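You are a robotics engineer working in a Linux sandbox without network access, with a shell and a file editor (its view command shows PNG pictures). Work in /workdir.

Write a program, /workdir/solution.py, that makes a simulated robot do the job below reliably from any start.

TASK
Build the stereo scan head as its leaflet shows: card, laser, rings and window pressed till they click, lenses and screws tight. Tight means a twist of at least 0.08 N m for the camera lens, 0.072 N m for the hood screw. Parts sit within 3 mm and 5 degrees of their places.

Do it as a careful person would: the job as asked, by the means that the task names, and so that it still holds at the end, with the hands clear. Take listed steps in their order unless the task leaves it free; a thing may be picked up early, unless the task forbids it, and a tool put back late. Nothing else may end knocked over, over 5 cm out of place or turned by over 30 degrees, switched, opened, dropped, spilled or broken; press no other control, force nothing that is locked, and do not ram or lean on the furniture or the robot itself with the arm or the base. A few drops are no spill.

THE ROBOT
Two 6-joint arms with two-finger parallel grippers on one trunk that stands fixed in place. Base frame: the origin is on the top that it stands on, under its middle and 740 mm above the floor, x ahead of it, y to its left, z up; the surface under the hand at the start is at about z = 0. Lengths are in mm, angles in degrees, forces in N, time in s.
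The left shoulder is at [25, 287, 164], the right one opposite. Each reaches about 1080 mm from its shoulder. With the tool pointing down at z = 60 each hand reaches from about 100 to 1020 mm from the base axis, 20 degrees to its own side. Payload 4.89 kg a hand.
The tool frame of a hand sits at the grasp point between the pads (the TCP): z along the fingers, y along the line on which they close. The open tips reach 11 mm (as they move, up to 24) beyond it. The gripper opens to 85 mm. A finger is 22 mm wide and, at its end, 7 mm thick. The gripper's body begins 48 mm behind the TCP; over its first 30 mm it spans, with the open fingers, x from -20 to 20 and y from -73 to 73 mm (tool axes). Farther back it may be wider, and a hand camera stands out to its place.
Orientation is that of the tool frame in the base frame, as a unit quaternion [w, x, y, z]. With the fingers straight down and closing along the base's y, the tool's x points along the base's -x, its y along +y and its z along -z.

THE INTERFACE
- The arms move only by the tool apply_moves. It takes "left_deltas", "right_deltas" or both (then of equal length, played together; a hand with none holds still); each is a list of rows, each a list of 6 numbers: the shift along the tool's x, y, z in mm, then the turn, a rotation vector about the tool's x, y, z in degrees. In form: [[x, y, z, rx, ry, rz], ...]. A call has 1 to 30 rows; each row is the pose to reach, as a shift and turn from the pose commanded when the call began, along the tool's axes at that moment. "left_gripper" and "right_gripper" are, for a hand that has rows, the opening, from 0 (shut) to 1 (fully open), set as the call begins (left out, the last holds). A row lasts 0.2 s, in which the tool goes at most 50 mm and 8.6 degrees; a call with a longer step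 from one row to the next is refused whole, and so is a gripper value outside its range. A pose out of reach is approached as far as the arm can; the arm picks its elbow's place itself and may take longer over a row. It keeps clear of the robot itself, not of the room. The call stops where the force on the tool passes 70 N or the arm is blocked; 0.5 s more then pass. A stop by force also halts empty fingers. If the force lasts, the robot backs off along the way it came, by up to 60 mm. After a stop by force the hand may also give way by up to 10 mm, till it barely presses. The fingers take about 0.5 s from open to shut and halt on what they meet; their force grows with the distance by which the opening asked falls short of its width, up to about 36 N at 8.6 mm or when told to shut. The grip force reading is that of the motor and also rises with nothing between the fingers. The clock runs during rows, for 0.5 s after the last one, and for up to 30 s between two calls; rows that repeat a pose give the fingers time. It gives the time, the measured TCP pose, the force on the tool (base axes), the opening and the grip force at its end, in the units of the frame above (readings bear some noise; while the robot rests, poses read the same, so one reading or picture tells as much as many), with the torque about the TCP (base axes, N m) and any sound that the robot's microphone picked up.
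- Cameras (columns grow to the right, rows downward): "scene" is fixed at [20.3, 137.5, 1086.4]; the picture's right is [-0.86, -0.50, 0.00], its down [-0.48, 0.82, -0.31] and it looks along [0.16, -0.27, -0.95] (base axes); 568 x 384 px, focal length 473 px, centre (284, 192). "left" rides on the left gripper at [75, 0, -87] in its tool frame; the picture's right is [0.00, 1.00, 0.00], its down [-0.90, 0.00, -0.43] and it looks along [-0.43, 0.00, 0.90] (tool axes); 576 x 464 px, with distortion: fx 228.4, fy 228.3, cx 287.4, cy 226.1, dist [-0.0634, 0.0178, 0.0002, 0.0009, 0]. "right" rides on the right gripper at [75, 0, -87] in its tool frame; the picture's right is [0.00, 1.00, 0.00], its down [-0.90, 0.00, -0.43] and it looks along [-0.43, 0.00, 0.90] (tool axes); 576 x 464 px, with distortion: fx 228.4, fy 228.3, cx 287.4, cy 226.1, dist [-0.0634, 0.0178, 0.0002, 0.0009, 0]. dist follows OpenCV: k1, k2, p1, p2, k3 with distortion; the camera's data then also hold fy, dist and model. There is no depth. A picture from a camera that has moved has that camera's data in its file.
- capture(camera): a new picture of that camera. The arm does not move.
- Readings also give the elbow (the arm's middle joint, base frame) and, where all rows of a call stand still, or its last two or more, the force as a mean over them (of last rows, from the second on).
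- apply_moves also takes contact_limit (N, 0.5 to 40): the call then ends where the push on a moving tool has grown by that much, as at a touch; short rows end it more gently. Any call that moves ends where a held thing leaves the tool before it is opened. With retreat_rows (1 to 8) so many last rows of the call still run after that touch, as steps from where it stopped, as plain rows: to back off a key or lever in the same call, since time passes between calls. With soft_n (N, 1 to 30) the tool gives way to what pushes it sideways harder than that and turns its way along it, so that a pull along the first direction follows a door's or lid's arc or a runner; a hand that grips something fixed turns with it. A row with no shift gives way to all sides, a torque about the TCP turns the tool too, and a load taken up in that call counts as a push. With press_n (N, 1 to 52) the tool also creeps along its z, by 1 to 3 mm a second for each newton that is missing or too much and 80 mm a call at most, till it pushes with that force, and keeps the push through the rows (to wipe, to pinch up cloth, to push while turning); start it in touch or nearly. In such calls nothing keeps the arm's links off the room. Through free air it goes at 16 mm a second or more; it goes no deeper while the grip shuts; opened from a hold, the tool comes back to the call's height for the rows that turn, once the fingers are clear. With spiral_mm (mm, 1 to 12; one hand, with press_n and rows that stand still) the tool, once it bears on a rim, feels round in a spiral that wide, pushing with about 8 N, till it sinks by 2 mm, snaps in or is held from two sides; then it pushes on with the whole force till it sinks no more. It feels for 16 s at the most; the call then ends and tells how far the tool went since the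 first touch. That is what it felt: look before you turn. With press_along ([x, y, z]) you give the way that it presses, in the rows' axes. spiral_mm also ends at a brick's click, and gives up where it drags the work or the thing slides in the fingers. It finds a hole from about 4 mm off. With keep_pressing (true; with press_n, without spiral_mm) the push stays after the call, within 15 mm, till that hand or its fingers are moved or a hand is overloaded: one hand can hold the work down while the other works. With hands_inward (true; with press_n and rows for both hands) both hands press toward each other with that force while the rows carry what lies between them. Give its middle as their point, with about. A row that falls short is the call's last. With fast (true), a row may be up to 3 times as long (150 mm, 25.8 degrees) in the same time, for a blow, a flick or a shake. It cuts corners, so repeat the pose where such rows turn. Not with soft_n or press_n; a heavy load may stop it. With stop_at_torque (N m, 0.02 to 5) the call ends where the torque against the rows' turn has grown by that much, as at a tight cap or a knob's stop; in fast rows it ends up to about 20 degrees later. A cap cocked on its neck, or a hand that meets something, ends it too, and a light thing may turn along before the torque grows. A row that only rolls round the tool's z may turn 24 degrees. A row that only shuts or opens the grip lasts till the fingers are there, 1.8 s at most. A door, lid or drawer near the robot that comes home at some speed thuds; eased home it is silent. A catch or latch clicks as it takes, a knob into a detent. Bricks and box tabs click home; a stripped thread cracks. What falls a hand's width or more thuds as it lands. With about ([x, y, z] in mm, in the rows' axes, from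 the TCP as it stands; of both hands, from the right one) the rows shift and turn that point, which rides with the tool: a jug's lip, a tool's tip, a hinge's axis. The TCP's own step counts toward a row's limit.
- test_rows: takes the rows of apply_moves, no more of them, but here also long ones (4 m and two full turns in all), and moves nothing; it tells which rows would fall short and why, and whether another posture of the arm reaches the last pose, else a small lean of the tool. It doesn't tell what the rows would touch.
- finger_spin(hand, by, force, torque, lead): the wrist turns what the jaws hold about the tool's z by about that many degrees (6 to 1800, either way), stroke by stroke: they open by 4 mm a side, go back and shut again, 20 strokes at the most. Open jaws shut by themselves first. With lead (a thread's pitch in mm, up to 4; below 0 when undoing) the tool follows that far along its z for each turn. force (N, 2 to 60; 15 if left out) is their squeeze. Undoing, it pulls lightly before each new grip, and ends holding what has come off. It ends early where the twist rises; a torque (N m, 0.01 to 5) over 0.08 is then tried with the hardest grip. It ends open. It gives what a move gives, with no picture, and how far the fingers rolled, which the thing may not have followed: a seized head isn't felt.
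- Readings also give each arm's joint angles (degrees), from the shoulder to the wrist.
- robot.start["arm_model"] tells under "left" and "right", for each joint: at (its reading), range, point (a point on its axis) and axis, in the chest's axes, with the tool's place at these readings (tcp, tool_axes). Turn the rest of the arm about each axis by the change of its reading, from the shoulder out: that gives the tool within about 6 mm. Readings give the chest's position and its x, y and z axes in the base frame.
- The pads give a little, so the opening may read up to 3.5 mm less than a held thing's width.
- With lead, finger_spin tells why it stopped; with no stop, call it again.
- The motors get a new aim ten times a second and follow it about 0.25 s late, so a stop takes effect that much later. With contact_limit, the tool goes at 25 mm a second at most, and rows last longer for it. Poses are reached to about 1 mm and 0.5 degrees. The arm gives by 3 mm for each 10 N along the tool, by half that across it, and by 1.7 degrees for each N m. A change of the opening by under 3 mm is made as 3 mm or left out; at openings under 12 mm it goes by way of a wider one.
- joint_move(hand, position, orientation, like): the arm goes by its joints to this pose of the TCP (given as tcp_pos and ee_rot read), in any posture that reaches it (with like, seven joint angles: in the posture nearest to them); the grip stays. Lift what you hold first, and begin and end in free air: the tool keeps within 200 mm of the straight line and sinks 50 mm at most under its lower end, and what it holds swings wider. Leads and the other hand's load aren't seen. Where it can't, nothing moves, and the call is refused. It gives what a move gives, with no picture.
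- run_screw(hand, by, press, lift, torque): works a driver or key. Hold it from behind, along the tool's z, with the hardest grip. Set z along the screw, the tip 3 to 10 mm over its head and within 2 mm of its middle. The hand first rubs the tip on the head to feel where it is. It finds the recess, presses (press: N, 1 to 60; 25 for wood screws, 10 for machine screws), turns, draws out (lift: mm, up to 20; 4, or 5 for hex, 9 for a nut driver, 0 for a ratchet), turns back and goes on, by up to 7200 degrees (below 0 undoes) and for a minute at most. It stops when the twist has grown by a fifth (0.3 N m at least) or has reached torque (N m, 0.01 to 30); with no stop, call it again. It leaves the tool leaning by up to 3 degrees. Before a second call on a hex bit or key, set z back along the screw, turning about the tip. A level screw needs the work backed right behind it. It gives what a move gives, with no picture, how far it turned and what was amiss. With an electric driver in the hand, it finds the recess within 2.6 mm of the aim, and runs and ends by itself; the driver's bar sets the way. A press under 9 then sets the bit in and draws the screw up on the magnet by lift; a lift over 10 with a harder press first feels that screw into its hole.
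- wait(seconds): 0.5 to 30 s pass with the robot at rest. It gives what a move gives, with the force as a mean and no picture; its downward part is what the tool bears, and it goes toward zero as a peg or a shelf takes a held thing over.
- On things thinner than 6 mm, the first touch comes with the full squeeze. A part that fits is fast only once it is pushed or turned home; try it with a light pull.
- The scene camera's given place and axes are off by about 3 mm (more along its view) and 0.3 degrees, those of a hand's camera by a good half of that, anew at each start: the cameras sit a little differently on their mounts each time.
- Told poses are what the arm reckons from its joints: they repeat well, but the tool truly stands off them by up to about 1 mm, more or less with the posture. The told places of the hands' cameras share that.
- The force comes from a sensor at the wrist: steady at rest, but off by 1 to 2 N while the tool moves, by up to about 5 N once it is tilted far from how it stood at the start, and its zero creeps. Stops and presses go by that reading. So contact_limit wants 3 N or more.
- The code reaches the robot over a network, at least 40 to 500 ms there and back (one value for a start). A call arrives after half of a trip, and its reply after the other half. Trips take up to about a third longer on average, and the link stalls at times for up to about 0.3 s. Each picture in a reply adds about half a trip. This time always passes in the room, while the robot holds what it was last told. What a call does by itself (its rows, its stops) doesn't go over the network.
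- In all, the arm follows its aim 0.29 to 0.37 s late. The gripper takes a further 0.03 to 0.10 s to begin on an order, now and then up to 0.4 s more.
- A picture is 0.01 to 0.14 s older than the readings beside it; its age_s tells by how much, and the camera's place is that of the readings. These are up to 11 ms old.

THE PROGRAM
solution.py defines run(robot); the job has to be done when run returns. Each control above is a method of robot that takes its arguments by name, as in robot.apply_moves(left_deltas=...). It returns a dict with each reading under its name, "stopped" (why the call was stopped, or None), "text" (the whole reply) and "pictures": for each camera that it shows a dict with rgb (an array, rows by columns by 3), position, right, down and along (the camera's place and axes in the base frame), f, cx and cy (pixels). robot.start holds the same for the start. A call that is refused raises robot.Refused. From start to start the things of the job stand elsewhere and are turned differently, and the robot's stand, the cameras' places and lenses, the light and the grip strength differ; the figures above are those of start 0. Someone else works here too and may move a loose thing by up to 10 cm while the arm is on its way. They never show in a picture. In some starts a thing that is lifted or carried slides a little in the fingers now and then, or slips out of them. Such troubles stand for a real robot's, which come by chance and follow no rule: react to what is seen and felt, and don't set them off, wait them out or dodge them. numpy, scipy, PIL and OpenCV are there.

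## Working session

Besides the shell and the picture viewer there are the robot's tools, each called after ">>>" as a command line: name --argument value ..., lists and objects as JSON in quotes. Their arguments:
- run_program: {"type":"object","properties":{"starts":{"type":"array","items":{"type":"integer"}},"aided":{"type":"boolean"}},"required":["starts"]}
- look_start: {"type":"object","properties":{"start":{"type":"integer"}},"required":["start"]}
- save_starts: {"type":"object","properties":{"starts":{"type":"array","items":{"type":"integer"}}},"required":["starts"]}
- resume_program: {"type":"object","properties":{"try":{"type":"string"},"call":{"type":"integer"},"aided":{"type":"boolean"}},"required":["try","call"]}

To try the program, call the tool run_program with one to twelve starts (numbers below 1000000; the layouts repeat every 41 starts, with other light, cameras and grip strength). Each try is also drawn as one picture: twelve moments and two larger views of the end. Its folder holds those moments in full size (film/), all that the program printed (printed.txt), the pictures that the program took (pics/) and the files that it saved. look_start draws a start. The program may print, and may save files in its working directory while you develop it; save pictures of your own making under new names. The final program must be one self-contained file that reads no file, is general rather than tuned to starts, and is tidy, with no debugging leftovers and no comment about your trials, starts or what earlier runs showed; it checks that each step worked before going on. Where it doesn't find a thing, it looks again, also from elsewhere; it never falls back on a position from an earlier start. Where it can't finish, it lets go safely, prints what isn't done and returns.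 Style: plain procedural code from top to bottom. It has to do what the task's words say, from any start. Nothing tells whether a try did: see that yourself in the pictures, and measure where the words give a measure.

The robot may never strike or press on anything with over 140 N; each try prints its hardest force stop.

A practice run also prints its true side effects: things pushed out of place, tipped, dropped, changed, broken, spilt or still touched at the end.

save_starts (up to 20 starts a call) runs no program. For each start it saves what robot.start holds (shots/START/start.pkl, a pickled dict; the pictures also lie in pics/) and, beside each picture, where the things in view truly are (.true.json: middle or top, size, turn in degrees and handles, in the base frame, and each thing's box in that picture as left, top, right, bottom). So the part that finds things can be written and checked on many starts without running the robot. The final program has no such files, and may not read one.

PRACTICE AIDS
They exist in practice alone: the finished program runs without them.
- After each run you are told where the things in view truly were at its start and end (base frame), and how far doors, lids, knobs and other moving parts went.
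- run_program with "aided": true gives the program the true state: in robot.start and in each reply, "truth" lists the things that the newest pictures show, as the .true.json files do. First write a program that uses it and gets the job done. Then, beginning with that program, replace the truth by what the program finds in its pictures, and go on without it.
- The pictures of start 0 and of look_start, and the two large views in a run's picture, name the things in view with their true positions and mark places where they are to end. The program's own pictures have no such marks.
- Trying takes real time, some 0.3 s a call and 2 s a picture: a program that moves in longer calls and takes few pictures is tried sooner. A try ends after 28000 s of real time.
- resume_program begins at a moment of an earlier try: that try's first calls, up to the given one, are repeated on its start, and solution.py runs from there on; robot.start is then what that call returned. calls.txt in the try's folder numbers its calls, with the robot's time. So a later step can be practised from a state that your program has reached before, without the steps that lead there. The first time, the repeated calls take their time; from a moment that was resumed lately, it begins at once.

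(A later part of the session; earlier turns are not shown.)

```bash
cd /workdir; cat src/e_finding.py src/f_clutter.py
```

```text
# ---------------------------------------------------------------- finding things by shape and colour

COLOURS = "red copper yellow blue green dark hole grey slate steel metal light open".split()


def ramp(value, low, high):
    return np.clip((value - low) / (high - low), 0, 1)


def colours_of(shot):
    """How well each pixel fits each of COLOURS (0 to 1)."""
    if "colours" not in shot:
        red, green, blue, coolness = cv2.split(shot["layers"][:LOWEST_ROW] / FULL["int16"])
        light, top = (red + green + blue) / 3, np.maximum(np.maximum(red, green), blue) + 0.08
        warm, sallow, cool = (red - green) / top, (green - blue) / top, (blue - red) / top
        hues = [ramp(warm, 0.25, 0.4) * ramp(sallow, 0.18, 0.08), ramp(warm, 0.14, 0.24) * ramp(sallow, 0.06, 0.15),
                ramp(sallow, 0.2, 0.35) * ramp(warm, 0.32, 0.2) * ramp(cool, -0.15, -0.3), ramp(cool, 0.33, 0.48),
                ramp(warm, -0.12, -0.27) * ramp(sallow, 0.02, 0.13)]
        plain = 1 - np.maximum.reduce(hues)
        around = cv2.blur(cv2.morphologyEx(cv2.blur(coolness, (3, 3)), cv2.MORPH_OPEN, np.ones((21, 21))), (9, 9))
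        washed_out = 1 + 0.5 * ramp(light, 0.6, 0.85)
        steel = ramp(washed_out * (coolness - np.maximum(around, -0.04)), 0.025, 0.09) * ramp(light, 0.15, 0.3)
        tones = [ramp(light, 0.45, 0.3) * plain, ramp(light, 0.65, 0.4),
                 ramp(light, 0.1, 0.2) * ramp(light, 0.9, 0.78) * ramp(cool, -0.01, 0.06) * plain,
                 ramp(coolness, 0.05, 0.11) * ramp(light, 0.2, 0.3) * plain,
                 steel * plain, ramp(light, 0.25, 0.45) * plain, ramp(light, 0.55, 0.72) * plain,
                 ramp(light, 0.25, 0.45) * np.maximum(ramp(cool, 0.08, 0.03), ramp(light, 0.8, 0.9)) * (1 - hues[1])]
        shot["colours"] = [np.uint8(255 * fit + 0.5) for fit in hues + tones]
    return shot["colours"]


def swatches(model):
    """Points on and round a thing that tell it in a picture: place, normal, colour and group.

    The groups below zero form a halo just outside the body, where the bench should show.
    """
    if "swatches" not in model:
        solids = model["solids"]
        low = np.min([solid["middle"] - solid["half"] for solid in solids], 0) - 6
        high = np.max([solid["middle"] + solid["half"] for solid in solids], 0) + 6
        cloud = np.random.default_rng(0).uniform(low, high, (60000, 3))

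        def depth(points):
            return np.min([distance_to(solid, points) for solid in solids], 0)

        cloud = cloud[np.abs(depth(cloud) - 3) < 3]
        normals = unit(np.stack([depth(cloud + 0.01 * axis) - depth(cloud) for axis in np.eye(3)], 1))
        skin = cloud - depth(cloud)[:, None] * normals
        group = np.argmin([distance_to(solid, cloud) for solid in solids], 0)
        names = np.array([str(solid["colour"]) for solid in solids], "U8")[group]
        names[(np.abs(normals[:, 2]) > 0.01) & (np.abs(normals[:, 2]) < 0.99)] = "None"
        for index, mark in enumerate(model.get("marks", ())):
            inside = distance_to(dict(mark, half=mark["half"] + (0, 0, 99)), skin)
            level = np.abs(skin[:, 2] - mark["middle"][2] - mark["half"][2]) < 0.5
            level &= normals[:, 2] * np.sign(mark["half"][2]) > 0.9
            names[level & (inside < 1)] = "None"
            well = level & (inside < -0.4 * mark["half"][:2].min())
            names[well], group[well] = mark["colour"], len(solids) + index
        rows = []
        for index in np.unique(group):
            mine = np.flatnonzero((group == index) & np.isin(names, COLOURS))[:60 if index < len(solids) else 12]
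            rows.append(np.c_[skin[mine] - 0.8 * normals[mine], normals[mine],
                              [COLOURS.index(name) for name in names[mine]], [index] * len(mine)])
        if model["body"]:
            sides = np.c_[normals, -normals].argmax(1)
            for side in range(6):
                mine = np.flatnonzero((sides == side) & (depth(skin + 3.5 * normals) > 3))[:24]
                rows.append(np.c_[skin[mine] + 3.5 * normals[mine], normals[mine],
                                  [COLOURS.index(model["body"])] * len(mine), [-1 - side] * len(mine)])
        model["swatches"] = np.vstack(rows)
    return model["swatches"]


def likeness(model, poses, shots, strictness=2.0, screens=(), amid=False):
    """How well the pictures show the thing in each of these poses (0 to 1).

    The higher the strictness, the more a single patch of the wrong colour counts. Amid other things, no bench
    need show round it; close to the screens, where shadows are deep, its halo does not count at all.
    """
    marks, poses = swatches(model), np.asarray(poses)
    colour, group = marks[:, 6].astype(int), marks[:, 7].astype(int)
    members, halo = (group[:, None] == np.unique(group)).astype(float), group < 0
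    points = marks[:, :3] @ np.swapaxes(poses[:, :3, :3], 1, 2) + poses[:, None, :3, 3]
    normals = marks[:, 3:6] @ np.swapaxes(poses[:, :3, :3], 1, 2)
    found, seen, apart = 0.0, 0.0, ramp(distance_from(screens, points), 15, 40)
    for shot in shots:
        facing = (unit(camera(shot)[:3, 3] - points) * normals).sum(-1)
        pixels = project(shot, points)
        weight = np.where(halo, ramp(np.abs(facing), 0.45, 0.25), ramp(facing, 0.15, 0.6))
        weight *= sample(unhidden(shot), pixels) * (halo | (points[..., 2] > model.get("shaded below", -np.inf)))
        if screens:
            weight *= np.where(halo, apart, in_view(shot, points.reshape(-1, 3), screens).reshape(weight.shape))
        fits = np.empty(weight.shape)
        for index in np.unique(colour):
            fits[:, colour == index] = sample(colours_of(shot)[index], pixels[:, colour == index])
        if halo.any():
            bare = np.maximum(sample(colours_of(shot)[COLOURS.index("open")], pixels[:, halo]), amid)
            fits[:, halo] = (1 - fits[:, halo]) * (1 - model.get("on bare bench", 0.5) * (1 - bare))
        found += (weight * fits) @ members
        seen += weight @ members
    say = np.minimum(seen / (3 * len(shots)), 1)
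    badness = (say * (0.1 + 0.9 * found / (seen + 1e-6)) ** -strictness).sum(1) / (say.sum(1) + 1e-6)
    return ramp(say.sum(1), 0.5, model.get("patches", 2)) / (badness + 1e-6) ** (1 / strictness)


def best_shots(shots, point, count=4, aslant=0.0):
    """The pictures of one hand that show this point nearest, from about that far (mm) off its plumb line."""
    merit = []
    for shot in shots:
        way = camera(shot)[:3, 3] - point
        seen = sample(unhidden(shot), project(shot, np.array([[point]])))[0, 0]
        merit.append(seen / np.hypot(1.5 * (np.hypot(*way[:2]) - aslant), way[2]))
    hand = shots[int(np.argmax(merit))]["hand"]
    ranked = [i for i in np.argsort(merit)[::-1] if merit[i] > 0.62 * max(merit) > 0]
    return [shots[i] for i in ranked if shots[i]["hand"] == hand][:count]


def from_above(shots, layer, height, zone, step, others):
    """A grid over the zone (x0, x1, y0, y1) at this height, and a layer of the pictures on it, less the others."""
    grid = np.mgrid[zone[0]:zone[1]:step, zone[2]:zone[3]:step, height:height + 0.5][..., 0].transpose(1, 2, 0)
    found, seen = 0.0, 1e-4
    for shot in shots:
        pixels = project(shot, grid)
        weight = sample(unhidden(shot), pixels) * unit(camera(shot)[:3, 3] - grid)[..., 2] ** 6
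        found, seen = found + weight * sample(layer(shot), pixels), seen + weight
    plan_view = np.float32(found / seen)
    plain = float(np.median(plan_view))
    for other in others:
        balls = balls_of(MODELS[other["kind"]])
        for (x, y, _), size in zip(carry(other["pose"], balls[:, :3]) - grid[0, 0], balls[:, 3]):
            cv2.circle(plan_view, (round(y / step), round(x / step)), round((size + 2) / step), plain, -1)
    return grid, plan_view


def blobs(shots, colour, height, radius, zone, others):
    """Middles of the blobs of that colour and size in the zone, beside the others; the clearest first."""
    step, index = 1.5 if radius < 8 else 2.0, COLOURS.index(colour)
    grid, plan_view = from_above(shots, lambda shot: colours_of(shot)[index], height, zone, step, others)
    inner, outer = (cv2.GaussianBlur(plan_view, (0, 0), share * radius / step) for share in (0.7, 1.5))
    contrast = inner - outer
    peaks = (contrast == cv2.dilate(contrast, np.ones((int(2 * radius / step) + 1,) * 2))) & (contrast > 0.04)
    return grid[peaks][np.argsort(-contrast[peaks])]


def at_rest(places, rest):
    """Poses of a thing that lies in this way at these places (x, y, yaw)."""
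    cosine, sine = np.cos(np.radians(places[:, 2])), np.sin(np.radians(places[:, 2]))
    ground = np.tile(np.eye(4), (len(places), 1, 1))
    ground[:, 0, 0], ground[:, 0, 1], ground[:, 1, 0], ground[:, 1, 1] = cosine, -sine, sine, cosine
    ground[:, :2, 3] = places[:, :2]
    return ground @ rest


def climb(model, rest, place, shots, steps, turning):
    """The pose near place (x, y, yaw) in which the thing is most like its pictures."""
    swing = np.degrees(1 / max(np.abs(swatches(model)[:, :3] - middle_of(model)).max(), 10))
    moves = np.array(list(itertools.product((0, -1, 1), (0, -1, 1), (0, -swing, swing) if turning else (0,))))
    for step in steps:
        for _ in range(5):
            scores = likeness(model, at_rest(place + step * moves, rest), shots, 0.3)
            place = place + step * moves[scores.argmax()]
            if scores.argmax() == 0:
                break
    return at_rest(place[None], rest)[0], scores.max()


def judge(model, pose, shots, screens=(), reaches=(6, 4, 2.5, 2), tipping=0, amid=False):
    """Refine a thing's pose by its edges, and score how well it fits (0 to 1). With tipping it may rise and tilt."""
    centre = carry(pose, middle_of(model))
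    turning = model.get("period") != 0 or abs(pose[2, 2]) < 0.99
    slack = (3, 3, 3 * tipping, 6 * tipping, 6 * tipping, 6 * turning)
    refined, share, _ = fit(model, pose, shots, slack, shift(*centre), reaches, screens)
    alike = likeness(model, [refined], shots, screens=screens, amid=amid)[0]
    weight = model.get("by edges", 0.5)
    return {"pose": refined, "alike": alike, "share": share, "score": alike ** (1 - weight) * share ** weight}


def seeds(model, shots, zone, others, rise=0):
    """Spots, apart from the others, where the thing's key colour shows, and its heading if that is plain."""
    colour, height, radius, *span = model["key"]
    spots = blobs(shots, colour, height + rise, radius, zone, others)
    spots = [spot for spot in spots if not covered(spot[None], others)][:20]
    if not span:
        return [(spot, None) for spot in spots]
    return [((a + b) / 2, heading(a - b)) for a, b in itertools.permutations(spots, 2)
            if abs(np.linalg.norm(a - b) - span[0]) < 12]


def sightings(kind, shots, zone, rests, others=()):
    """Where the pictures seem to show a thing of this kind, apart from the others; the best first."""
    model, found = MODELS[kind], []
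    _, _, radius, *span = model["key"]
    spread = np.linspace(-1, 1, 3 if span or radius < 30 else 7) * max(radius / 2.5, 3)
    for (spot, bearing), rest in itertools.product(seeds(model, shots, zone, others), rests):
        views = best_shots(shots, spot, *model.get("views", (3,)))
        if not views:
            continue
        period = model.get("period", 360) if abs(rest[2, 2]) > 0.9 else 360
        yaws = [bearing] if span else np.arange(0, max(period, 1), 18 if radius < 30 else 10)
        places = np.array(list(itertools.product(spot[0] + spread, spot[1] + spread, yaws)))
        scores = likeness(model, at_rest(places, rest), views, 0.3).reshape(-1, len(yaws))
        by_yaw = scores.max(0)
        peaks = np.flatnonzero((by_yaw >= np.maximum(np.roll(by_yaw, 1), np.roll(by_yaw, -1))) & (by_yaw > 0.3))
        for index in peaks[np.argsort(-by_yaw[peaks])][:4]:
            start = places[scores[:, index].argmax() * len(yaws) + index]
            pose, alike = climb(model, rest, start, views, (3.0, 1.0), period > 0)
            if alike > 0.5:
                sighting = judge(model, pose, views, screens_of(others))
                if 0.4 < sighting["score"] < 0.7:
                    again = judge(model, sighting["pose"], views, screens_of(others), (8, 5, 3, 2))
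                    sighting = max(sighting, again, key=lambda result: result["score"])
                found.append(dict(sighting, kind=kind, state="loose"))
    return sorted(found, key=lambda sighting: -sighting["score"])


def bands(shots, tint, height, width, zone, others):
    """The clearest bands of that tint and width and of the hood's length, at this height: x, y and heading."""
    grid, plan_view = from_above(shots, lambda shot: np.int16(shot["layers"] @ tint), height, zone, 2.0, others)
    plan_view, size, found = cv2.GaussianBlur(plan_view, (0, 0), 0.8), int(np.hypot(*plan_view.shape)), []
    for yaw in np.arange(0, 180, 1.5):
        onto = shift(*np.array(plan_view.shape) / 2) @ turn(z=yaw) @ shift(-size / 2, -size / 2)
        turned = cv2.warpAffine(plan_view.T, onto[:2, [0, 1, 3]], (size, size),
                                flags=cv2.INTER_LINEAR | cv2.WARP_INVERSE_MAP)
        rise = cv2.blur(np.clip(np.roll(turned, -1, 0) - np.roll(turned, 1, 0), -0.06, 0.06), (117, 1))
        band = np.minimum(np.roll(rise, width // 4, 0), -np.roll(rise, -(width // 4), 0))
        row, column = np.unravel_index(band.argmax(), band.shape)
        found.append((band.max(), *grid[0, 0, :2] + 2 * carry(onto, (column, row, 0))[:2], yaw))
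    found = np.array(found)
    peaks = found[found[:, 0] == ndimage.maximum_filter1d(found[:, 0], 7, mode="wrap")]
    return peaks[np.argsort(-peaks[:, 0])[:3], 1:]


def fallen_hoods(shots, zone, others):
    """Sightings of the hood on its side, where it shows as a light band, or on its roof, as a shaded one."""
    model, found = MODELS["hood"], []
    sides, roof = model["rests"][1:3], model["rests"][3:]
    looks = [((0.3, 0.3, 0.3, 1.5), 58, 44, sides), (DARKER, 49, 52, roof), (DARKER, 58, 52, roof)]
    for tint, height, width, rests in looks:
        for (x, y, yaw), along in itertools.product(bands(shots, tint, height, width, zone, others), (0, -9, 9)):
            views = best_shots(shots, np.array([x, y, height]), 6)
            for rest, flip in itertools.product(rests, (0, 180)) if views else ():
                pose = shift(x, y) @ turn(z=yaw + flip) @ shift(along) @ rest
                sighting = judge(model, pose, views, screens_of(others), (8, 5, 3, 2))
                found.append(dict(sighting, kind="hood", state="loose"))
                if rests is roof:
                    found.append(stray_at("hood", shift(z=height - 49) @ pose, views, others, (10, 8, 5, 3, 2)))
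    return found


def shaken(model, poses, reach, swing):
    """Each pose shifted (mm) and turned (degrees) at random by about so much, and kept above the bench."""
    middle, balls, result = middle_of(model), balls_of(model), poses.copy()
    turns = Rotation.from_rotvec(chance.normal(size=(len(poses), 3)) * swing, degrees=True)
    result[:, :3, :3] = poses[:, :3, :3] @ turns.as_matrix()
    result[:, :3, 3] += (poses - result)[:, :3, :3] @ middle + chance.normal(size=(len(poses), 3)) * reach
    result[:, 2, 3] = np.maximum(result[:, 2, 3], (balls[:, 3] - result[:, 2, :3] @ balls[:, :3].T).max(1))
    return result


def tumble(model, start, shots, swing):
    """The few poses near start, turned by about swing (about its axes), in which a thing is most like its pictures."""
    middle = middle_of(model)
    way = np.mean([camera(shot)[:3, 3] for shot in shots], 0) - carry(start, middle)
    poses = np.tile(start, (1500 if np.min(swing) else 400, 1, 1))
    poses[:, :3, 3] += np.outer(chance.uniform(-25, 25, len(poses)) / way[2], way)
    poses, leaders = shaken(model, poses, model["key"][2] / 4, swing), []
    axes = [2] if model.get("period") == 0 else [0, 2]
    for pose in poses[np.argsort(-likeness(model, poses, shots, 0.3, amid=True))[:150]]:
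        if all((pose * other)[:3, axes].sum(0).min() < 0.9 or np.abs(pose - other)[:3, 3].max() > 10
               for other in leaders):
            leaders.append(pose)
    leaders, lever = leaders[:8 if np.min(swing) else 3], np.abs(swatches(model)[:, :3] - middle).max(0)
    pace = np.degrees(1 / np.hypot(np.roll(lever, 1), np.roll(lever, 2))) * (np.array(swing) > 0)
    for reach in (4, 3, 3, 2, 2, 1.5, 1, 1):
        broods = shaken(model, np.repeat(leaders, 40, 0), reach * np.array([0.7, 0.7, 1.2]), reach * pace)
        broods[::40] = leaders
        scores = likeness(model, broods, shots, 0.3, amid=True).reshape(-1, 40)
        leaders = broods[scores.argmax(1) + 40 * np.arange(len(scores))]
    return leaders[scores.max(1) > max(0.55, 0.85 * scores.max())]


def play_under(thing, others):
    """How far a thing is from touching the bench or one of the others; below zero where it would be in them."""
    balls = balls_of(MODELS[thing["kind"]])
    points = carry(thing["pose"], balls[:, :3])
    return (np.minimum(points[:, 2], distance_from(screens_of(others), points)) - balls[:, 3]).min()


def stray_at(kind, pose, shots, others, reaches=(6, 4, 2.5, 2)):
    """The sighting of a thing near this pose, where it may be raised and tilted if something can bear it."""
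    model, screens = MODELS[kind], screens_of(others)
    sighting = dict(judge(model, pose, shots, screens, reaches, tipping=1, amid=True), kind=kind, state="loose")
    tilt, rise = off_rest(sighting)
    if tilt < (3 if kind == "hood" else 6) and rise < 5:
        sighting.update(judge(model, settled(kind, sighting["pose"]), shots, screens, amid=True))
    else:
        sighting["score"] *= 0.9 + 0.05 * ramp(tilt, 10, 4)
    gap = play_under(sighting, others)
    return dict(sighting, score=sighting["score"] * ramp(gap, -9, -3) * ramp(gap, 50, 3), stray=True)


def strays(kind, shots, zone, others):
    """Sightings of a thing in any attitude: it may be leaning on the others or lying on top of them."""
    model, found = MODELS[kind], []
    alike = [other for other in others if MODELS[other["kind"]]["key"][0] == model["key"][0]]
    spots = []
    for rise, masked in ((5, others), (15, alike), (40, alike)):
        spots += [(spot, bearing) for spot, bearing in seeds(model, shots, zone, masked, rise)[:4]
                  if bearing is not None or all(np.linalg.norm((spot - tried) * (1, 1, 0.3)) > 6 for tried, _ in spots)]
    for spot, bearing in spots:
        views = best_shots(shots, spot)
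        attitudes = [(rest, 180 * (np.abs(rest[2, :3]) > 0.9)) for rest in model["rests"] if bearing is None]
        attitudes.append((turn(z=bearing or 0), 180 if bearing is None else (25, 7, 3)))
        for attitude, swing in attitudes if len(views) > 1 else ():
            poses = tumble(model, frame(spot, attitude[:3, :3]) @ shift(*-middle_of(model)), views, swing)
            found += [stray_at(kind, pose, views, others) for pose in poses]
    return sorted(found, key=lambda sighting: -sighting["score"])


def screens_of(others):
    return [(pose_of(thing), MODELS[thing["kind"]]["solids"]) for thing in others]


def distance_from(screens, points):
    """How far each point is from the nearest of these bodies."""
    free = [distance_to(solid, carry(inverse(pose), points)) for pose, solids in screens for solid in solids]
    return np.min([np.full(points.shape[:-1], np.inf), *free], 0)


def covered(points, others):
    """Whether one of the points lies within the outline of one of these things, seen from above."""
    column = np.vstack([points * (1, 1, 0) + height * UP for height in (4, 9, 15, 25)])
    return distance_from(screens_of(others), column).min() < 2.5


def mottling(kind, pose, shots):
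    """By how much the pictures vary more than a plain face would, where the thing should be patterned."""
    (lines, plain), total = PATTERNS[kind], 0.0
    for shot, (line, normal) in itertools.product(shots, lines):
        points = carry(pose, line)
        facing = unit(camera(shot)[:3, 3] - points.mean(0)) @ pose[:3, :3] @ normal
        tones = sample(shot["layers"], project(shot, points[None]))[0, :, :3].mean(1)
        variation = np.abs(np.diff(tones)).mean() / (tones.mean() + 0.05)
        total += ramp(facing, 0.25, 0.6) * in_view(shot, points).all() * (variation - plain)
    return total


def twins_of(kind, pose):
    """The poses that give a thing the same outline: as it is, spun, flipped, and both."""
    middle = middle_of(MODELS[kind])
    return [pose @ shift(*middle) @ turn(x=flip) @ turn(z=spin * (kind == "sink")) @ shift(*-middle)
            for flip in (0, 180) for spin in (0, 90)]


def locate(thing, pose, shots):
    """Note a thing's new pose. Of twin poses it gets the one that these and the earlier pictures bear out."""
    kind, last = thing["kind"], thing["pose"]
    if kind in (*PATTERNS, "window"):
        pose = max(twins_of(kind, pose),
                   key=lambda twin: abs(twin[:3, 0] @ last[:3, 0]) + 2 * twin[:3, 2] @ last[:3, 2])
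        signs = [mottling(kind, twin, shots) if kind in PATTERNS
                 else len(shots) * judge(MODELS[kind], twin, shots)["share"] for twin in twins_of(kind, pose)]
        signs = np.array(signs) + 0.7 * thing.get("signs", 0) * (np.linalg.norm((pose - last)[:3, 3]) < 8)
        pose, thing["signs"] = twins_of(kind, pose)[signs.argmax()], signs[np.arange(4) ^ signs.argmax()]
    thing["pose"] = pose


# ---------------------------------------------------------------- everything else on the bench

CELL, CORNER, CELLS = 6.0, np.array([-150.0, -960.0, 0.0]), (180, 320, 70)


def depth_points(first, second):
    """Points on textured surfaces above the bench, from two pictures taken side by side."""
    baseline = camera(second)[:3, 3] - camera(first)[:3, 3]
    if baseline @ camera(first)[:3, 0] < 0:
        return depth_points(second, first)
    right = unit(baseline)
    down = unit(np.cross(camera(first)[:3, 2], right))
    rows, columns = np.mgrid[-235:125, -390:310]
    ways = np.stack([columns / 228, rows / 228, np.ones(rows.shape)], -1) @ [right, down, np.cross(right, down)]
    views, usable = [], []
    for shot in (first, second):
        pixels = project(shot, camera(shot)[:3, 3] + 100 * ways)
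        views.append(np.uint8(np.clip(200 * sample(shot["layers"], pixels)[..., :3], 0, 255)))
        usable.append(cv2.erode(sample(unhidden(shot), pixels), np.ones((7, 7))) > 0.5)
    matcher = cv2.StereoSGBM_create(0, 80, 5, 500, 2400, 1, 31, 12, 60, 1)
    disparity = matcher.compute(*views) / 16
    partner = np.take_along_axis(usable[1], np.clip(columns + 390 - disparity.astype(int), 0, 699), 1)
    texture = np.abs(cv2.Sobel(views[0], cv2.CV_32F, 1, 0)).max(2) > 40
    good = usable[0] & partner & texture & (disparity > 14)
    points = camera(first)[:3, 3] + ways[good] * (228 * np.linalg.norm(baseline) / disparity[good, None])
    points, eye = points[points[:, 2] > 13], camera(first)[:3, 3]
    for centres, radii in first["arms"]:
        for centre, radius in zip(centres[0], radii):
            points = points[np.linalg.norm(points - centre, axis=1) > radius + 25]
            if radius > 45:     # the smooth links give false depths
                points = points[np.linalg.norm(np.cross(unit(points - eye), centre - eye), axis=1) > radius]
    swept = np.hypot(points[:, 0] - SHOULDER[0], np.abs(points[:, 1]) + SHOULDER[1]) < 245
    return points[~swept | (points[:, 2] < 78)]


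def map_clutter():
    """Turn the points that belong to no known thing into a field of distances."""
    points = bench["points"]
    points = bench["points"] = points[distance_from(screens_of(standing()) + [(np.eye(4), TRUNK)], points) > 14]
    cells = np.floor((points - CORNER) / CELL).astype(int)
    counts = np.zeros(CELLS, np.float32)
    np.add.at(counts, tuple(cells[((cells >= 0) & (cells < CELLS)).all(1)].T), 1)
    firm = (counts > 0) & (ndimage.uniform_filter(counts, 3) > 0.9)
    patches = ndimage.label(firm.any(2), np.ones((3, 3)))[0]
    area, tall = (np.bincount(patches.ravel(), firm[..., low:].any(2).ravel()) for low in (0, 8))
    firm &= ((area > 30) | (tall > 2))[patches][..., None]      # small low patches are mismatched shadows
    squares = np.stack([cv2.distanceTransform(np.uint8(~firm[..., level:].any(2)), cv2.DIST_L2, 0).clip(0, 40) ** 2
                        for level in range(CELLS[2])])
    for level in range(CELLS[2] - 1, 0, -1):
        squares[level] = (squares[:level + 1] + np.arange(level, -1, -1, np.float32)[:, None, None] ** 2).min(0)
    bench["clutter"] = np.moveaxis(CELL * (np.sqrt(squares) - 0.5), 0, 2)


def clutter_distance(points):
    cells = np.moveaxis((points - CORNER) / CELL - 0.5, -1, 0)
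    return ndimage.map_coordinates(bench["clutter"], cells, order=1, mode="constant", cval=200)
```

```bash
cd /workdir; cat src/g_survey.py src/i_handling.py
```

```text
# ---------------------------------------------------------------- taking stock

BENCH, MIDDLE = (-60, 660, -560, 360), np.array([320.0, -80.0, 0.0])
EASIEST_FIRST = "chassis hood holder driver card module laser window ring lens sink screw".split()
# What to find again before a lost thing: the card may be in the holder, and the driver's shaft looks like a screw.
CHECKED_FIRST = {"card": "holder", "screw": "driver"}
# Where each hand's camera looks the bench over: x, y, z and its lean towards the far side.
OUTLOOKS = {"left": [(290, 150, 390, 35), (380, 200, 300, 0), (380, 0, 300, 0), (240, 0, 300, 0),
                     (110, 0, 300, 0), (100, 200, 300, 0), (240, 200, 300, 0)],
            "right": [(290, -300, 390, 35), (380, -380, 300, 0), (380, -190, 300, 0), (240, -190, 300, 0),
                      (100, -190, 300, 0), (240, -380, 300, 0)]}


def survey(robot, scatter):
    """Pairs of pictures from all over the bench, taken up to scatter (mm) beside the outlooks."""
    pairs = []
    for hand in HANDS:
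        set_grip(robot, hand, 9)
        for x, y, z, lean in OUTLOOKS[hand]:
            eye = (x, y, z) + chance.uniform(-scatter, scatter, 3) * (1, 1, 0)
            first = fingers_down(eye, 0) @ turn(y=-lean) @ shift(-75, 0, 87)
            second = first @ shift(y=45 if hand == "right" else -45)
            if room(hand, [first, second], 9) > 10:
                travel(robot, hand, first)
                pairs.append([snap(robot, hand)])
                glide(robot, hand, second, 200)
                pairs[-1].append(snap(robot, hand))
        park(robot, hand)
    return pairs


def viewpoints(hand, point, height, count, aside=0):
    """Free poses that show the point to the hand's camera, from headings as far apart as may be."""
    poses = [fingers_down((point[0], point[1], height), yaw) @ shift(-30, aside) for yaw in range(-180, 180, 20)]
    poses = [pose for pose in poses if room(hand, [pose], opening(hand), held[hand]) > 15]
    poses.sort(key=lambda pose: solve_arm(hand, pose)[5])
    if len(poses) > count:
        poses = [poses[int((i + 0.5) * len(poses) / count)] for i in range(count)]
    return poses[::-1] if joints(hand)[5] > 0 else poses


def calibrate(robot, hand, targets, shots):
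    """Find how the camera sits on its mount, by looking at one thing from all sides."""
    for target in targets:
        poses = viewpoints(hand, target["pose"][:3, 3], 95, 4)
        if len(poses) < 4 or np.ptp([solve_arm(hand, pose)[5] for pose in poses]) < 120:
            continue
        views = best_shots([shot for shot in shots if shot["hand"] == hand], target["pose"][:3, 3], 3)
        for pose in poses:
            travel(robot, hand, pose)
            views.append(snap(robot, hand))
        _, share, _ = fit(MODELS[target["kind"]], target["pose"], views, (4, 4, 0, 0, 0, 2),
                          reaches=(10, 7, 4, 3, 2, 2), calibrate=True)
        note("calibrated", hand, target["kind"], round(share, 2), untwist(mount[hand]))
        if share > 0.45:
            return
        mount[hand] = np.eye(4)


def zone_round(point, reach):
    """The part of the bench (x0, x1, y0, y1) within that reach of a point."""
    low, high = np.reshape(BENCH, (2, 2)).T
    middle = np.clip(point[:2], low, high)
    return np.c_[np.maximum(middle - reach, low), np.minimum(middle + reach, high)].ravel()


def mirages_at(thing):
    """How often such a thing has been seen at this place and then not found there."""
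    middle = core_of(thing).mean(0)
    return sum(kind == thing["kind"] and np.linalg.norm(middle - spot) < 18 for kind, spot in bench["mirages"])


def mistrust(thing):
    bench["mirages"].append((thing["kind"], core_of(thing).mean(0)))


def recognise(kind, shots, zone, doubt=0.0, near=False):
    """Add the things of this kind that the pictures show and that are not yet accounted for.

    Only a kind that has been upset may lie in any way; unless seen from near by, it then counts as just glimpsed.
    """
    model, others, upset = MODELS[kind], standing(), kind in bench["upset"]
    found = sightings(kind, shots, zone, model["rests"][:None if upset else 1], others)
    if kind == "card":
        found = [sighting for sighting in found if sighting["pose"][2, 2] < 0.9] + cards_in_holder(shots)
    if kind == "hood" and upset:
        found += fallen_hoods(shots, zone, others)
    if upset and (near or max([sighting["score"] for sighting in found], default=0) < 0.8):
        found += strays(kind, shots, zone, others)
    for sighting in found:
        spots = carry(sighting["pose"], balls_of(model)[:, :3])
        if not near and settled(kind, sighting["pose"])[2, 2] != model["rests"][0][2, 2]:
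            sighting["score"] *= 0.93
        if sighting["pose"][2, 2] < -0.9:
            sighting["score"] *= 0.82
        if clutter_distance(spots * (1, 1, 0) + 78 * UP).min() < 12 and not near:
            sighting["score"] *= 0.6
        sighting["score"] *= 0.87 ** mirages_at(sighting)
    for sighting in sorted(found, key=lambda sighting: -sighting["score"]):
        wanted = model["count"] > sum(thing["kind"] == kind for thing in things)
        if not wanted or sighting["score"] <= model.get("sure", 0.6) - doubt:
            break
        beside = [other for other in standing() if other is not sighting.get("holder")]
        if play_under(sighting, beside) > -6 if "stray" in sighting else not covered(core_of(sighting), beside):
            things.append(dict(sighting, glimpsed=upset and not near and "holder" not in sighting))
            if near:
                locate(things[-1], sighting["pose"], shots)
            note("found", kind, sighting["score"], things[-1]["pose"][:3, 3], things[-1]["pose"][:3, 2], near, off_rest(things[-1]))


def core_of(thing):
    """Points along the middle of a thing."""
    model = MODELS[thing["kind"]]
    return carry(thing["pose"], (balls_of(model)[:, :3] + middle_of(model)) / 2)


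def cards_in_holder(shots):
    """The ways in which the card may stand in the holder's slot, with their scores."""
    found = []
    for holder in [thing for thing in things if thing["kind"] == "holder"]:
        views = best_shots(shots, holder["pose"][:3, 3], *MODELS["card"]["views"])
        for first, second in itertools.product((0, 180), repeat=2) if views else ():
            pose = holder["pose"] @ turn(z=first) @ shift(0, -24.6, 4) @ turn(z=second)
            sighting = judge(MODELS["card"], pose, views, screens_of([holder]), amid=True)
            found.append(dict(sighting, kind="card", state="loose", pose=pose, holder=holder))
    return found


def take_stock(robot):
    """Look the whole bench over: find the head, the loose things and whatever else stands about."""
    first_time = bench["clutter"] is None
    pairs = survey(robot, 0 if first_time else 45)
    shots = [shot for pair in pairs for shot in pair if shot["tool"][2, 2] < -0.95]
    things[:] = [thing for thing in things
                 if thing["state"] != "loose" or thing.get("misfit") and not thing.get("astray")]
    bench.update(points=np.vstack([depth_points(*pair) for pair in pairs]), fixtures=[])
    if first_time:
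        map_clutter()
        targets = []
        for kind in ("chassis", "ring"):
            found = sightings(kind, shots[::2], BENCH, MODELS[kind]["rests"][:1])
            targets += sorted(found, key=lambda sighting: -sighting["share"])[:MODELS[kind]["count"]]
        for hand in HANDS:
            calibrate(robot, hand, [target for target in targets if target["share"] > 0.4], shots)
        bench["points"] = np.vstack([depth_points(*pair) for pair in pairs])
    elif fitted():
        find_head(best_shots(shots, head_pose()[:3, 3], 6))
    map_clutter()
    for doubt, kind in itertools.product((0.0, 0.13), EASIEST_FIRST):
        if MODELS[kind]["count"] > sum(thing["kind"] == kind for thing in things):
            recognise(kind, shots, BENCH, doubt)
    bench["mirages"] = [(kind, spot) for kind, spot in bench["mirages"] if loose(kind)]    # else start afresh
    map_clutter()


def look_round(robot, point, count=3, near=False):
    """Pictures of the bench round a point, by the hand that gets the better views; from near by they are aslant."""
    options = []
    stations = [(0.0, point[2] + 95, 100), (0.0, point[2] + 95, -100), (0.1, point[2] + 135, 90)] if near else []
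    stations += [(0.0, 170, 0), (0.25, 170, 0), (0.5, 190, 0)]
    for hand, (pull, height, aside) in itertools.product(HANDS, stations):
        blinkered = held[hand] is not None and held[hand]["kind"] == "hood"      # it sees only what lies to its sides
        poses = viewpoints(hand, point + pull * (MIDDLE - point), height, count, 130 if blinkered else aside)
        distance = np.linalg.norm(tool(hand)[:3, 3] - point)
        merit = len(poses) - 4 * pull - 0.8 * (held[hand] is not None) - distance / 2000
        if poses:
            merit += near * (np.ptp([solve_arm(hand, pose)[5] for pose in poses]) / 100 + 1.5 * (aside != 0))
            options.append((merit, hand, poses))
    if not options:
        raise Trouble("no hand gets a view of the place")
    _, hand, poses = max(options, key=lambda option: option[0])
    if held[hand] is None:
        set_grip(robot, hand, 9)
    shots = []
    for pose in poses:
        travel(robot, hand, pose)
        shots.append(snap(robot, hand))
    return shots


def seek(robot, thing):
    """Look for a thing round its last place, or from near by at one that has just been glimpsed."""
    kind, near = thing["kind"], bool(thing.get("glimpsed"))
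    point = carry(thing["pose"], middle_of(MODELS[kind]))
    shots = look_round(robot, point, 3 + near, near)
    forget(thing)
    if fitted() and np.linalg.norm(head_pose()[:3, 3] - point) < 200 and not track_head(shots):
        find_head(shots)
    zone = zone_round(point, 240 if not near else 130 if len(MODELS[kind]["key"]) > 3 else 70)
    if kind in CHECKED_FIRST and not near:
        known = [other for other in things if other["kind"] == CHECKED_FIRST[kind]]
        for other in known:
            forget(other)
        recognise(CHECKED_FIRST[kind], shots, zone)
        things.extend(known if all(other["kind"] != CHECKED_FIRST[kind] for other in things) else ())
    count = len(things)
    for doubt in (0.0, 0.13):
        if len(things) == count:
            recognise(kind, shots, zone, doubt, near)
    if near and len(things) == count:
        mistrust(thing)
    map_clutter()


# ---------------------------------------------------------------- keeping track of the head

EDGED = ("chassis", "sink", "laser", "module", "hood", "ring")     # the parts whose edges mark the head


def fitted():
    return sorted([thing for thing in things if thing["state"] == "fitted"], key=lambda thing: thing["rank"])


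def head_pose():
    return fitted()[0]["pose"]


def add_to_head(thing, seat):
    """Count the thing as part of the head, and rebuild the model of what the head looks like."""
    thing.update(pose=head_pose() @ seat if fitted() else thing["pose"], rank=thing.get("rank", len(fitted())))
    thing.update(state="fitted", seat=seat)
    parts, kinds = fitted(), [part["kind"] for part in fitted()]
    model = {"solids": [], "marks": [], "body": None if "hood" in kinds else "grey"}
    for part in parts[kinds.index("hood") if "hood" in kinds else 0:]:
        place = part["seat"][:3, 3]
        model["marks"] = [mark for mark in model["marks"] if np.linalg.norm((mark["middle"] - place)[:2]) > 1]
        for key in ("solids", "marks"):
            model[key] += [dict(solid, middle=solid["middle"] + place, edged=solid["edged"] and part["kind"] in EDGED)
                           for solid in MODELS[part["kind"]].get(key, ())]
    if "hood" in kinds:
        model["solids"][0] = block(234, 58, 0, LEDGE + HOOD_TOP, "light", corner=2)
    MODELS["head"] = model


def track_head(shots, guesses=()):
    """Follow the head by its edges, from its last pose or the guesses. Tells whether it was there."""
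    results = []
    for guess in [head_pose(), *guesses]:
        pose, share, count = fit(MODELS["head"], guess, shots, (3, 3, 0, 0, 0, 2), reaches=(7, 4, 2.5, 2))
        results.append((share * (count > 60) + 0.06 * (not results), pose))
        if results[-1][0] > 0.9:
            break
    share, pose = max(results, key=lambda result: result[0])
    note("head", share, len(results), count, untwist(inverse(head_pose()) @ pose))
    if share > 0.6:
        for part in fitted():
            part["pose"] = pose @ part["seat"]
    return share > 0.6


def find_head(shots):
    """Search the pictures for the head, within a hand's length of its last pose."""
    model, (x, y), yaw = MODELS["head"], head_pose()[:2, 3], heading(head_pose()[:3, 0])
    offsets, best = np.arange(-110, 111, 10), []
    for swing in range(-64, 65, 8):
        places = np.array(list(itertools.product(x + offsets, y + offsets, [yaw + swing])))
        scores = likeness(model, at_rest(places, shift()), shots[:3], 0.3)
        best.append((scores.max(), *places[scores.argmax()]))
    guesses = [climb(model, shift(), np.array(place[1:]), shots[:3], (3.0, 1.0), True)[0]
               for place in sorted(best)[-4:]]
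    return track_head(shots, [guess @ shift(x=along) for guess in guesses[::-1] for along in (0, -6, 6)])


def see_head(robot, shot):
    """Update the head's pose from this picture; if it is not there, look for it."""
    nearby = [head_pose() @ shift(x, y) for x, y in ((5, 0), (-5, 0), (0, 6), (0, -6), (11, 0), (-11, 0))]
    if not track_head([shot], nearby):
        if not find_head(look_round(robot, head_pose()[:3, 3])):
            raise Trouble("the head is not where it was")
        map_clutter()


# ---------------------------------------------------------------- taking things and putting them down

def look_closely(thing, shot):
    """Correct a loose thing's pose from a close picture. Tells whether it is there.

    Where it has been doubted before and then seen again from other sides, a faint likeness is enough.
    """
    kind, pose = thing["kind"], thing["pose"]
    model, others = MODELS[kind], standing(thing)
    middle, guesses, trust = carry(pose, middle_of(model)), [pose], 0.12
    if "holder" in thing:
        found = cards_in_holder([shot]) if look_closely(thing["holder"], shot) else [{"score": 0}]
        trust = 0.02
    elif off_rest(thing).max() > 1:
        found = [judge(model, pose, [shot], screens_of(others), tipping=0.2, amid=True)]
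    else:
        if kind in ("chassis", "hood", "holder"):
            guesses = [pose @ shift(x=along) @ turn(z=flip) for along in (0, -5, 5) for flip in (0, 180)]
        elif abs(pose[2, 2]) < 0.9:
            guesses.append(shift(*middle) @ turn(z=180) @ shift(*-middle) @ pose)
        found = [judge(model, guess, [shot], screens_of(others), amid="stray" in thing) for guess in guesses]
        if kind not in ("chassis", "hood", "holder"):
            rest = min(model["rests"], key=lambda rest: np.linalg.norm(rest[2, :3] - pose[2, :3]))
            found += sightings(kind, [shot], zone_round(middle, 45), [rest], others)
            trust = 0.08 if "stray" in thing or kind == "screw" else 0.02
    best = max(found, key=lambda sighting: sighting["score"] + trust * (sighting is found[0]))
    note("close", kind, np.array([sighting["score"] for sighting in found]), best.get("alike"), untwist(inverse(pose) @ best.get("pose", pose)))
    if best["score"] < model.get("sure", 0.6) - 0.1:
        return found[0]["score"] > 0.27 and mirages_at(thing) > 0
    locate(thing, best["pose"], [shot])
    return True


def shut_on(robot, hand, width, leeway=2.0):
    """Close the fingers. Tells whether they met something of that width."""
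    set_grip(robot, hand, 0)
    if opening(hand) > width + 2:
        play(robot, hand, [aim[hand]] * 2)
    return max(0.95 * width - leeway, 2) < opening(hand) < width + leeway


def release(robot, hand, margin):
    """Open the fingers by a margin. Returns the thing they held, with its last pose."""
    thing = held[hand]
    thing.update(pose=pose_of(thing), state="loose")
    held[hand] = None
    set_grip(robot, hand, opening(hand) + margin)
    return thing


def approach(robot, thing, seat):
    """Bring a hand over a thing and look at it. Returns the way to take it, or None if it isn't there."""
    for attempt in range(4):
        ways = ways_to_take(thing, seat) or rough_ways(thing)
        if not ways:
            raise Trouble(f"there is no room to take the {thing['kind']}")
        way = ways[0]
        if attempt:
            near = [other for other in ways
                    if other["hand"] == hand and other["merit"] > way["merit"] - 6 * attempt ** 3
                    and np.abs(untwist(inverse(hover) @ other["pose"]) - (0, 0, STAND_OFF, 0, 0, 0)).max() < 9]
            if near:
                return near[0]
        hand, hover = way["hand"], way["pose"] @ shift(z=-STAND_OFF)
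        note("way", thing["kind"], hand, way["merit"], way.get("direct", "rough"), way["opening"], angle_between(hover[:3, 2], -UP))
        set_grip(robot, hand, way["opening"])
        try:
            travel(robot, hand, hover)
        except Trouble:
            bench["misses"].append((hand, grasp_of(thing, way["pose"])))
            raise
        if not look_closely(thing, snap(robot, hand)):
            return None
    raise Trouble(f"the {thing['kind']} does not keep still")


def pinch_up(robot, hand, way):
    """Shut the fingers on a thing; where they ride up on a thin one, open and shut them again."""
    level = tool(hand)[2, 3]
    for allowed in (0.25, 0.25, 0.55):
        if not shut_on(robot, hand, way["width"], 6 if "swung" in way else 2):
            return False
        note("rose", tool(hand)[2, 3] - level)
        if way["width"] > 10 or tool(hand)[2, 3] < level + allowed:
            return True
        set_grip(robot, hand, way["width"] + 7)
        glide(robot, hand, shift(z=level - aim[hand][2, 3]) @ aim[hand], 20)
    return False


def take(robot, thing, way):
    """Lower the hand over a thing, grip it and lift it. After a rough grip it has to be put down and taken afresh."""
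    hand, pose, (tilt, rise) = way["hand"], way["pose"], off_rest(thing)
    # Beside a flat thing the tips feel for the ground.
    flat = thing["kind"] in ("screw", "card") and abs(thing["pose"][2, 2]) < 0.5 and tilt < 5
    rough = "swung" in way or tilt >= 5 or rise > 1 and not flat
    if abs(opening(hand) - way["opening"]) > 3:
        set_grip(robot, hand, way["opening"])
    glide(robot, hand, pose @ shift(z=-STAND_OFF + 8))
    glide(robot, hand, pose @ shift(z=-8), 40, contact_limit=5)
    if np.linalg.norm(tool(hand)[:3, 3] - pose[:3, 3]) < 10:
        over = shift(z=3) @ pose
        play(robot, hand, [*straight(aim[hand], over, 20), over,
                           *straight(over, shift(z=-4 if flat else -0.3) @ pose, 7)], contact_limit=3)
    sweep = tip_reach(way["width"]) - tip_reach(way["opening"])     # the tips advance as they shut
    if flat and sweep > 1:
        glide(robot, hand, shift(z=sweep) @ aim[hand], 20)
    short = tool(hand)[2, 3] - pose[2, 3]
    note("short", short, untwist(inverse(pose) @ tool(hand)))
    if short > 2.5 or not pinch_up(robot, hand, way):
        set_grip(robot, hand, way["opening"])
        glide(robot, hand, pose @ shift(z=-STAND_OFF), 60)
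        bench["misses"].append((hand, grasp_of(thing, pose)))
        if mirages_at(thing):
            mistrust(thing)
        raise Trouble(f"the {hand} hand missed the {thing['kind']}")
    reached = shift(z=-short * flat) @ tool(hand)
    thing.update(pose=way.get("swung", thing["pose"]), misfit=rough or thing.get("misfit"))
    thing.update(grasp=grasp_of(thing, pose @ shift(*(inverse(pose) @ reached)[:3, 3] * (1, 0, 1))),
                 ground=settled(thing["kind"], pose @ grasp_of(thing, pose)), state="held", width=opening(hand))
    for key in ("holder", "stray"):
        thing.pop(key, None)
    held[hand] = thing
    glide(robot, hand, shift(z=4) @ pose @ shift(z=-STAND_OFF), 60)


def fetch(robot, thing, seat=None):
    """Pick a loose thing up, or else find out where it has gone."""
    if not thing.get("astray") and not thing.get("glimpsed"):
        way = approach(robot, thing, seat)
        if way is not None:
            return take(robot, thing, way)
        mistrust(thing)
    seek(robot, thing)


def lay_down(robot, hand, pose):
    """Set the thing in this hand down on the bench, at pose."""
    thing = held[hand]
    goal = pose @ inverse(thing["grasp"])
    travel(robot, hand, shift(z=STAND_OFF + 5) @ goal)
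    glide(robot, hand, shift(z=14) @ goal, 60, contact_limit=5)
    glide(robot, hand, shift(z=-2) @ goal, 12, contact_limit=3)
    release(robot, hand, 14)
    thing.update(pose=pose, misfit=False)
    bench["upset"].add(thing["kind"])
    glide(robot, hand, aim[hand] @ shift(z=-STAND_OFF), 60)


def places_for(hand, swings):
    """Free poses on the bench for the thing in this hand, lying as it last did; the nearest first."""
    thing = held[hand]
    middle = carry(thing["ground"], middle_of(MODELS[thing["kind"]])) * (1, 1, 0)
    for spot, swing in itertools.product(free_spots(middle)[:160], swings):
        pose = shift(*spot) @ turn(z=swing) @ shift(*-middle) @ thing["ground"]
        goal = pose @ inverse(thing["grasp"])
        if room(hand, [goal, goal @ shift(z=-STAND_OFF), shift(z=STAND_OFF) @ goal], thing["width"] + 14) > 4:
            balls = balls_of(MODELS[thing["kind"]])
            points = carry(pose, balls[:, :3])
            free = np.minimum(clutter_distance(points), distance_from(screens_of(standing()), points))
            if (free - balls[:, 3]).min() > 10:
                yield pose


def put_aside(robot, hand, suits=lambda pose: True):
    """Put the thing in this hand down, if possible in a pose that suits."""
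    places = places_for(hand, (0, -30, 30, -60, 60, -90, 90, 180))
    first = next(places, None)
    if first is None:
        raise Trouble(f"there is no free place for the {held[hand]['kind']}")
    lay_down(robot, hand, next(filter(suits, itertools.chain([first], itertools.islice(places, 120))), first))


def hand_over(robot, giver, shown, grip):
    """Pass the thing to the other hand, which takes it by its top. One that had toppled is then stood up for a look."""
    thing, taker = held[giver], OTHER[giver]
    width = GRIPS[thing["kind"]][1]
    set_grip(robot, taker, width + 14)
    thing["misfit"] = True
    waiting = {giver: shown, taker: shown @ thing["grasp"] @ grip @ shift(z=-STAND_OFF)}
    for first in (giver, taker):
        travel(robot, first, waiting[first])
        if go_to(robot, OTHER[first], solve_arm(OTHER[first], waiting[OTHER[first]])):
            break
    else:
        raise Trouble("the hands find no way to meet")
    pose = pose_of(thing) @ grip
    glide(robot, taker, pose @ shift(z=-22), 80)
    glide(robot, taker, pose, 25, contact_limit=5)
    note("handover", untwist(inverse(pose) @ tool(taker)))
    if np.linalg.norm(tool(taker)[:3, 3] - pose[:3, 3]) > 2.5 or not shut_on(robot, taker, width):
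        set_grip(robot, taker, width + 14)
        glide(robot, taker, pose @ shift(z=-STAND_OFF), 80)
        raise Trouble(f"the {taker} hand missed the {thing['kind']}")
    lag = (inverse(tool(taker)) @ pose_of(thing) @ grip)[:3, 3] * (1, 0, 1)
    release(robot, giver, 12)
    held[taker] = thing
    thing.update(state="held", width=opening(taker), ground=shift(*pose[:2, 3]), misfit=thing["kind"] in STANDING,
                 grasp=shift(*lag) @ grasp_of(dict(thing, pose=inverse(grip)), shift()))
    glide(robot, giver, aim[giver] @ shift(z=-STAND_OFF), 60)
```

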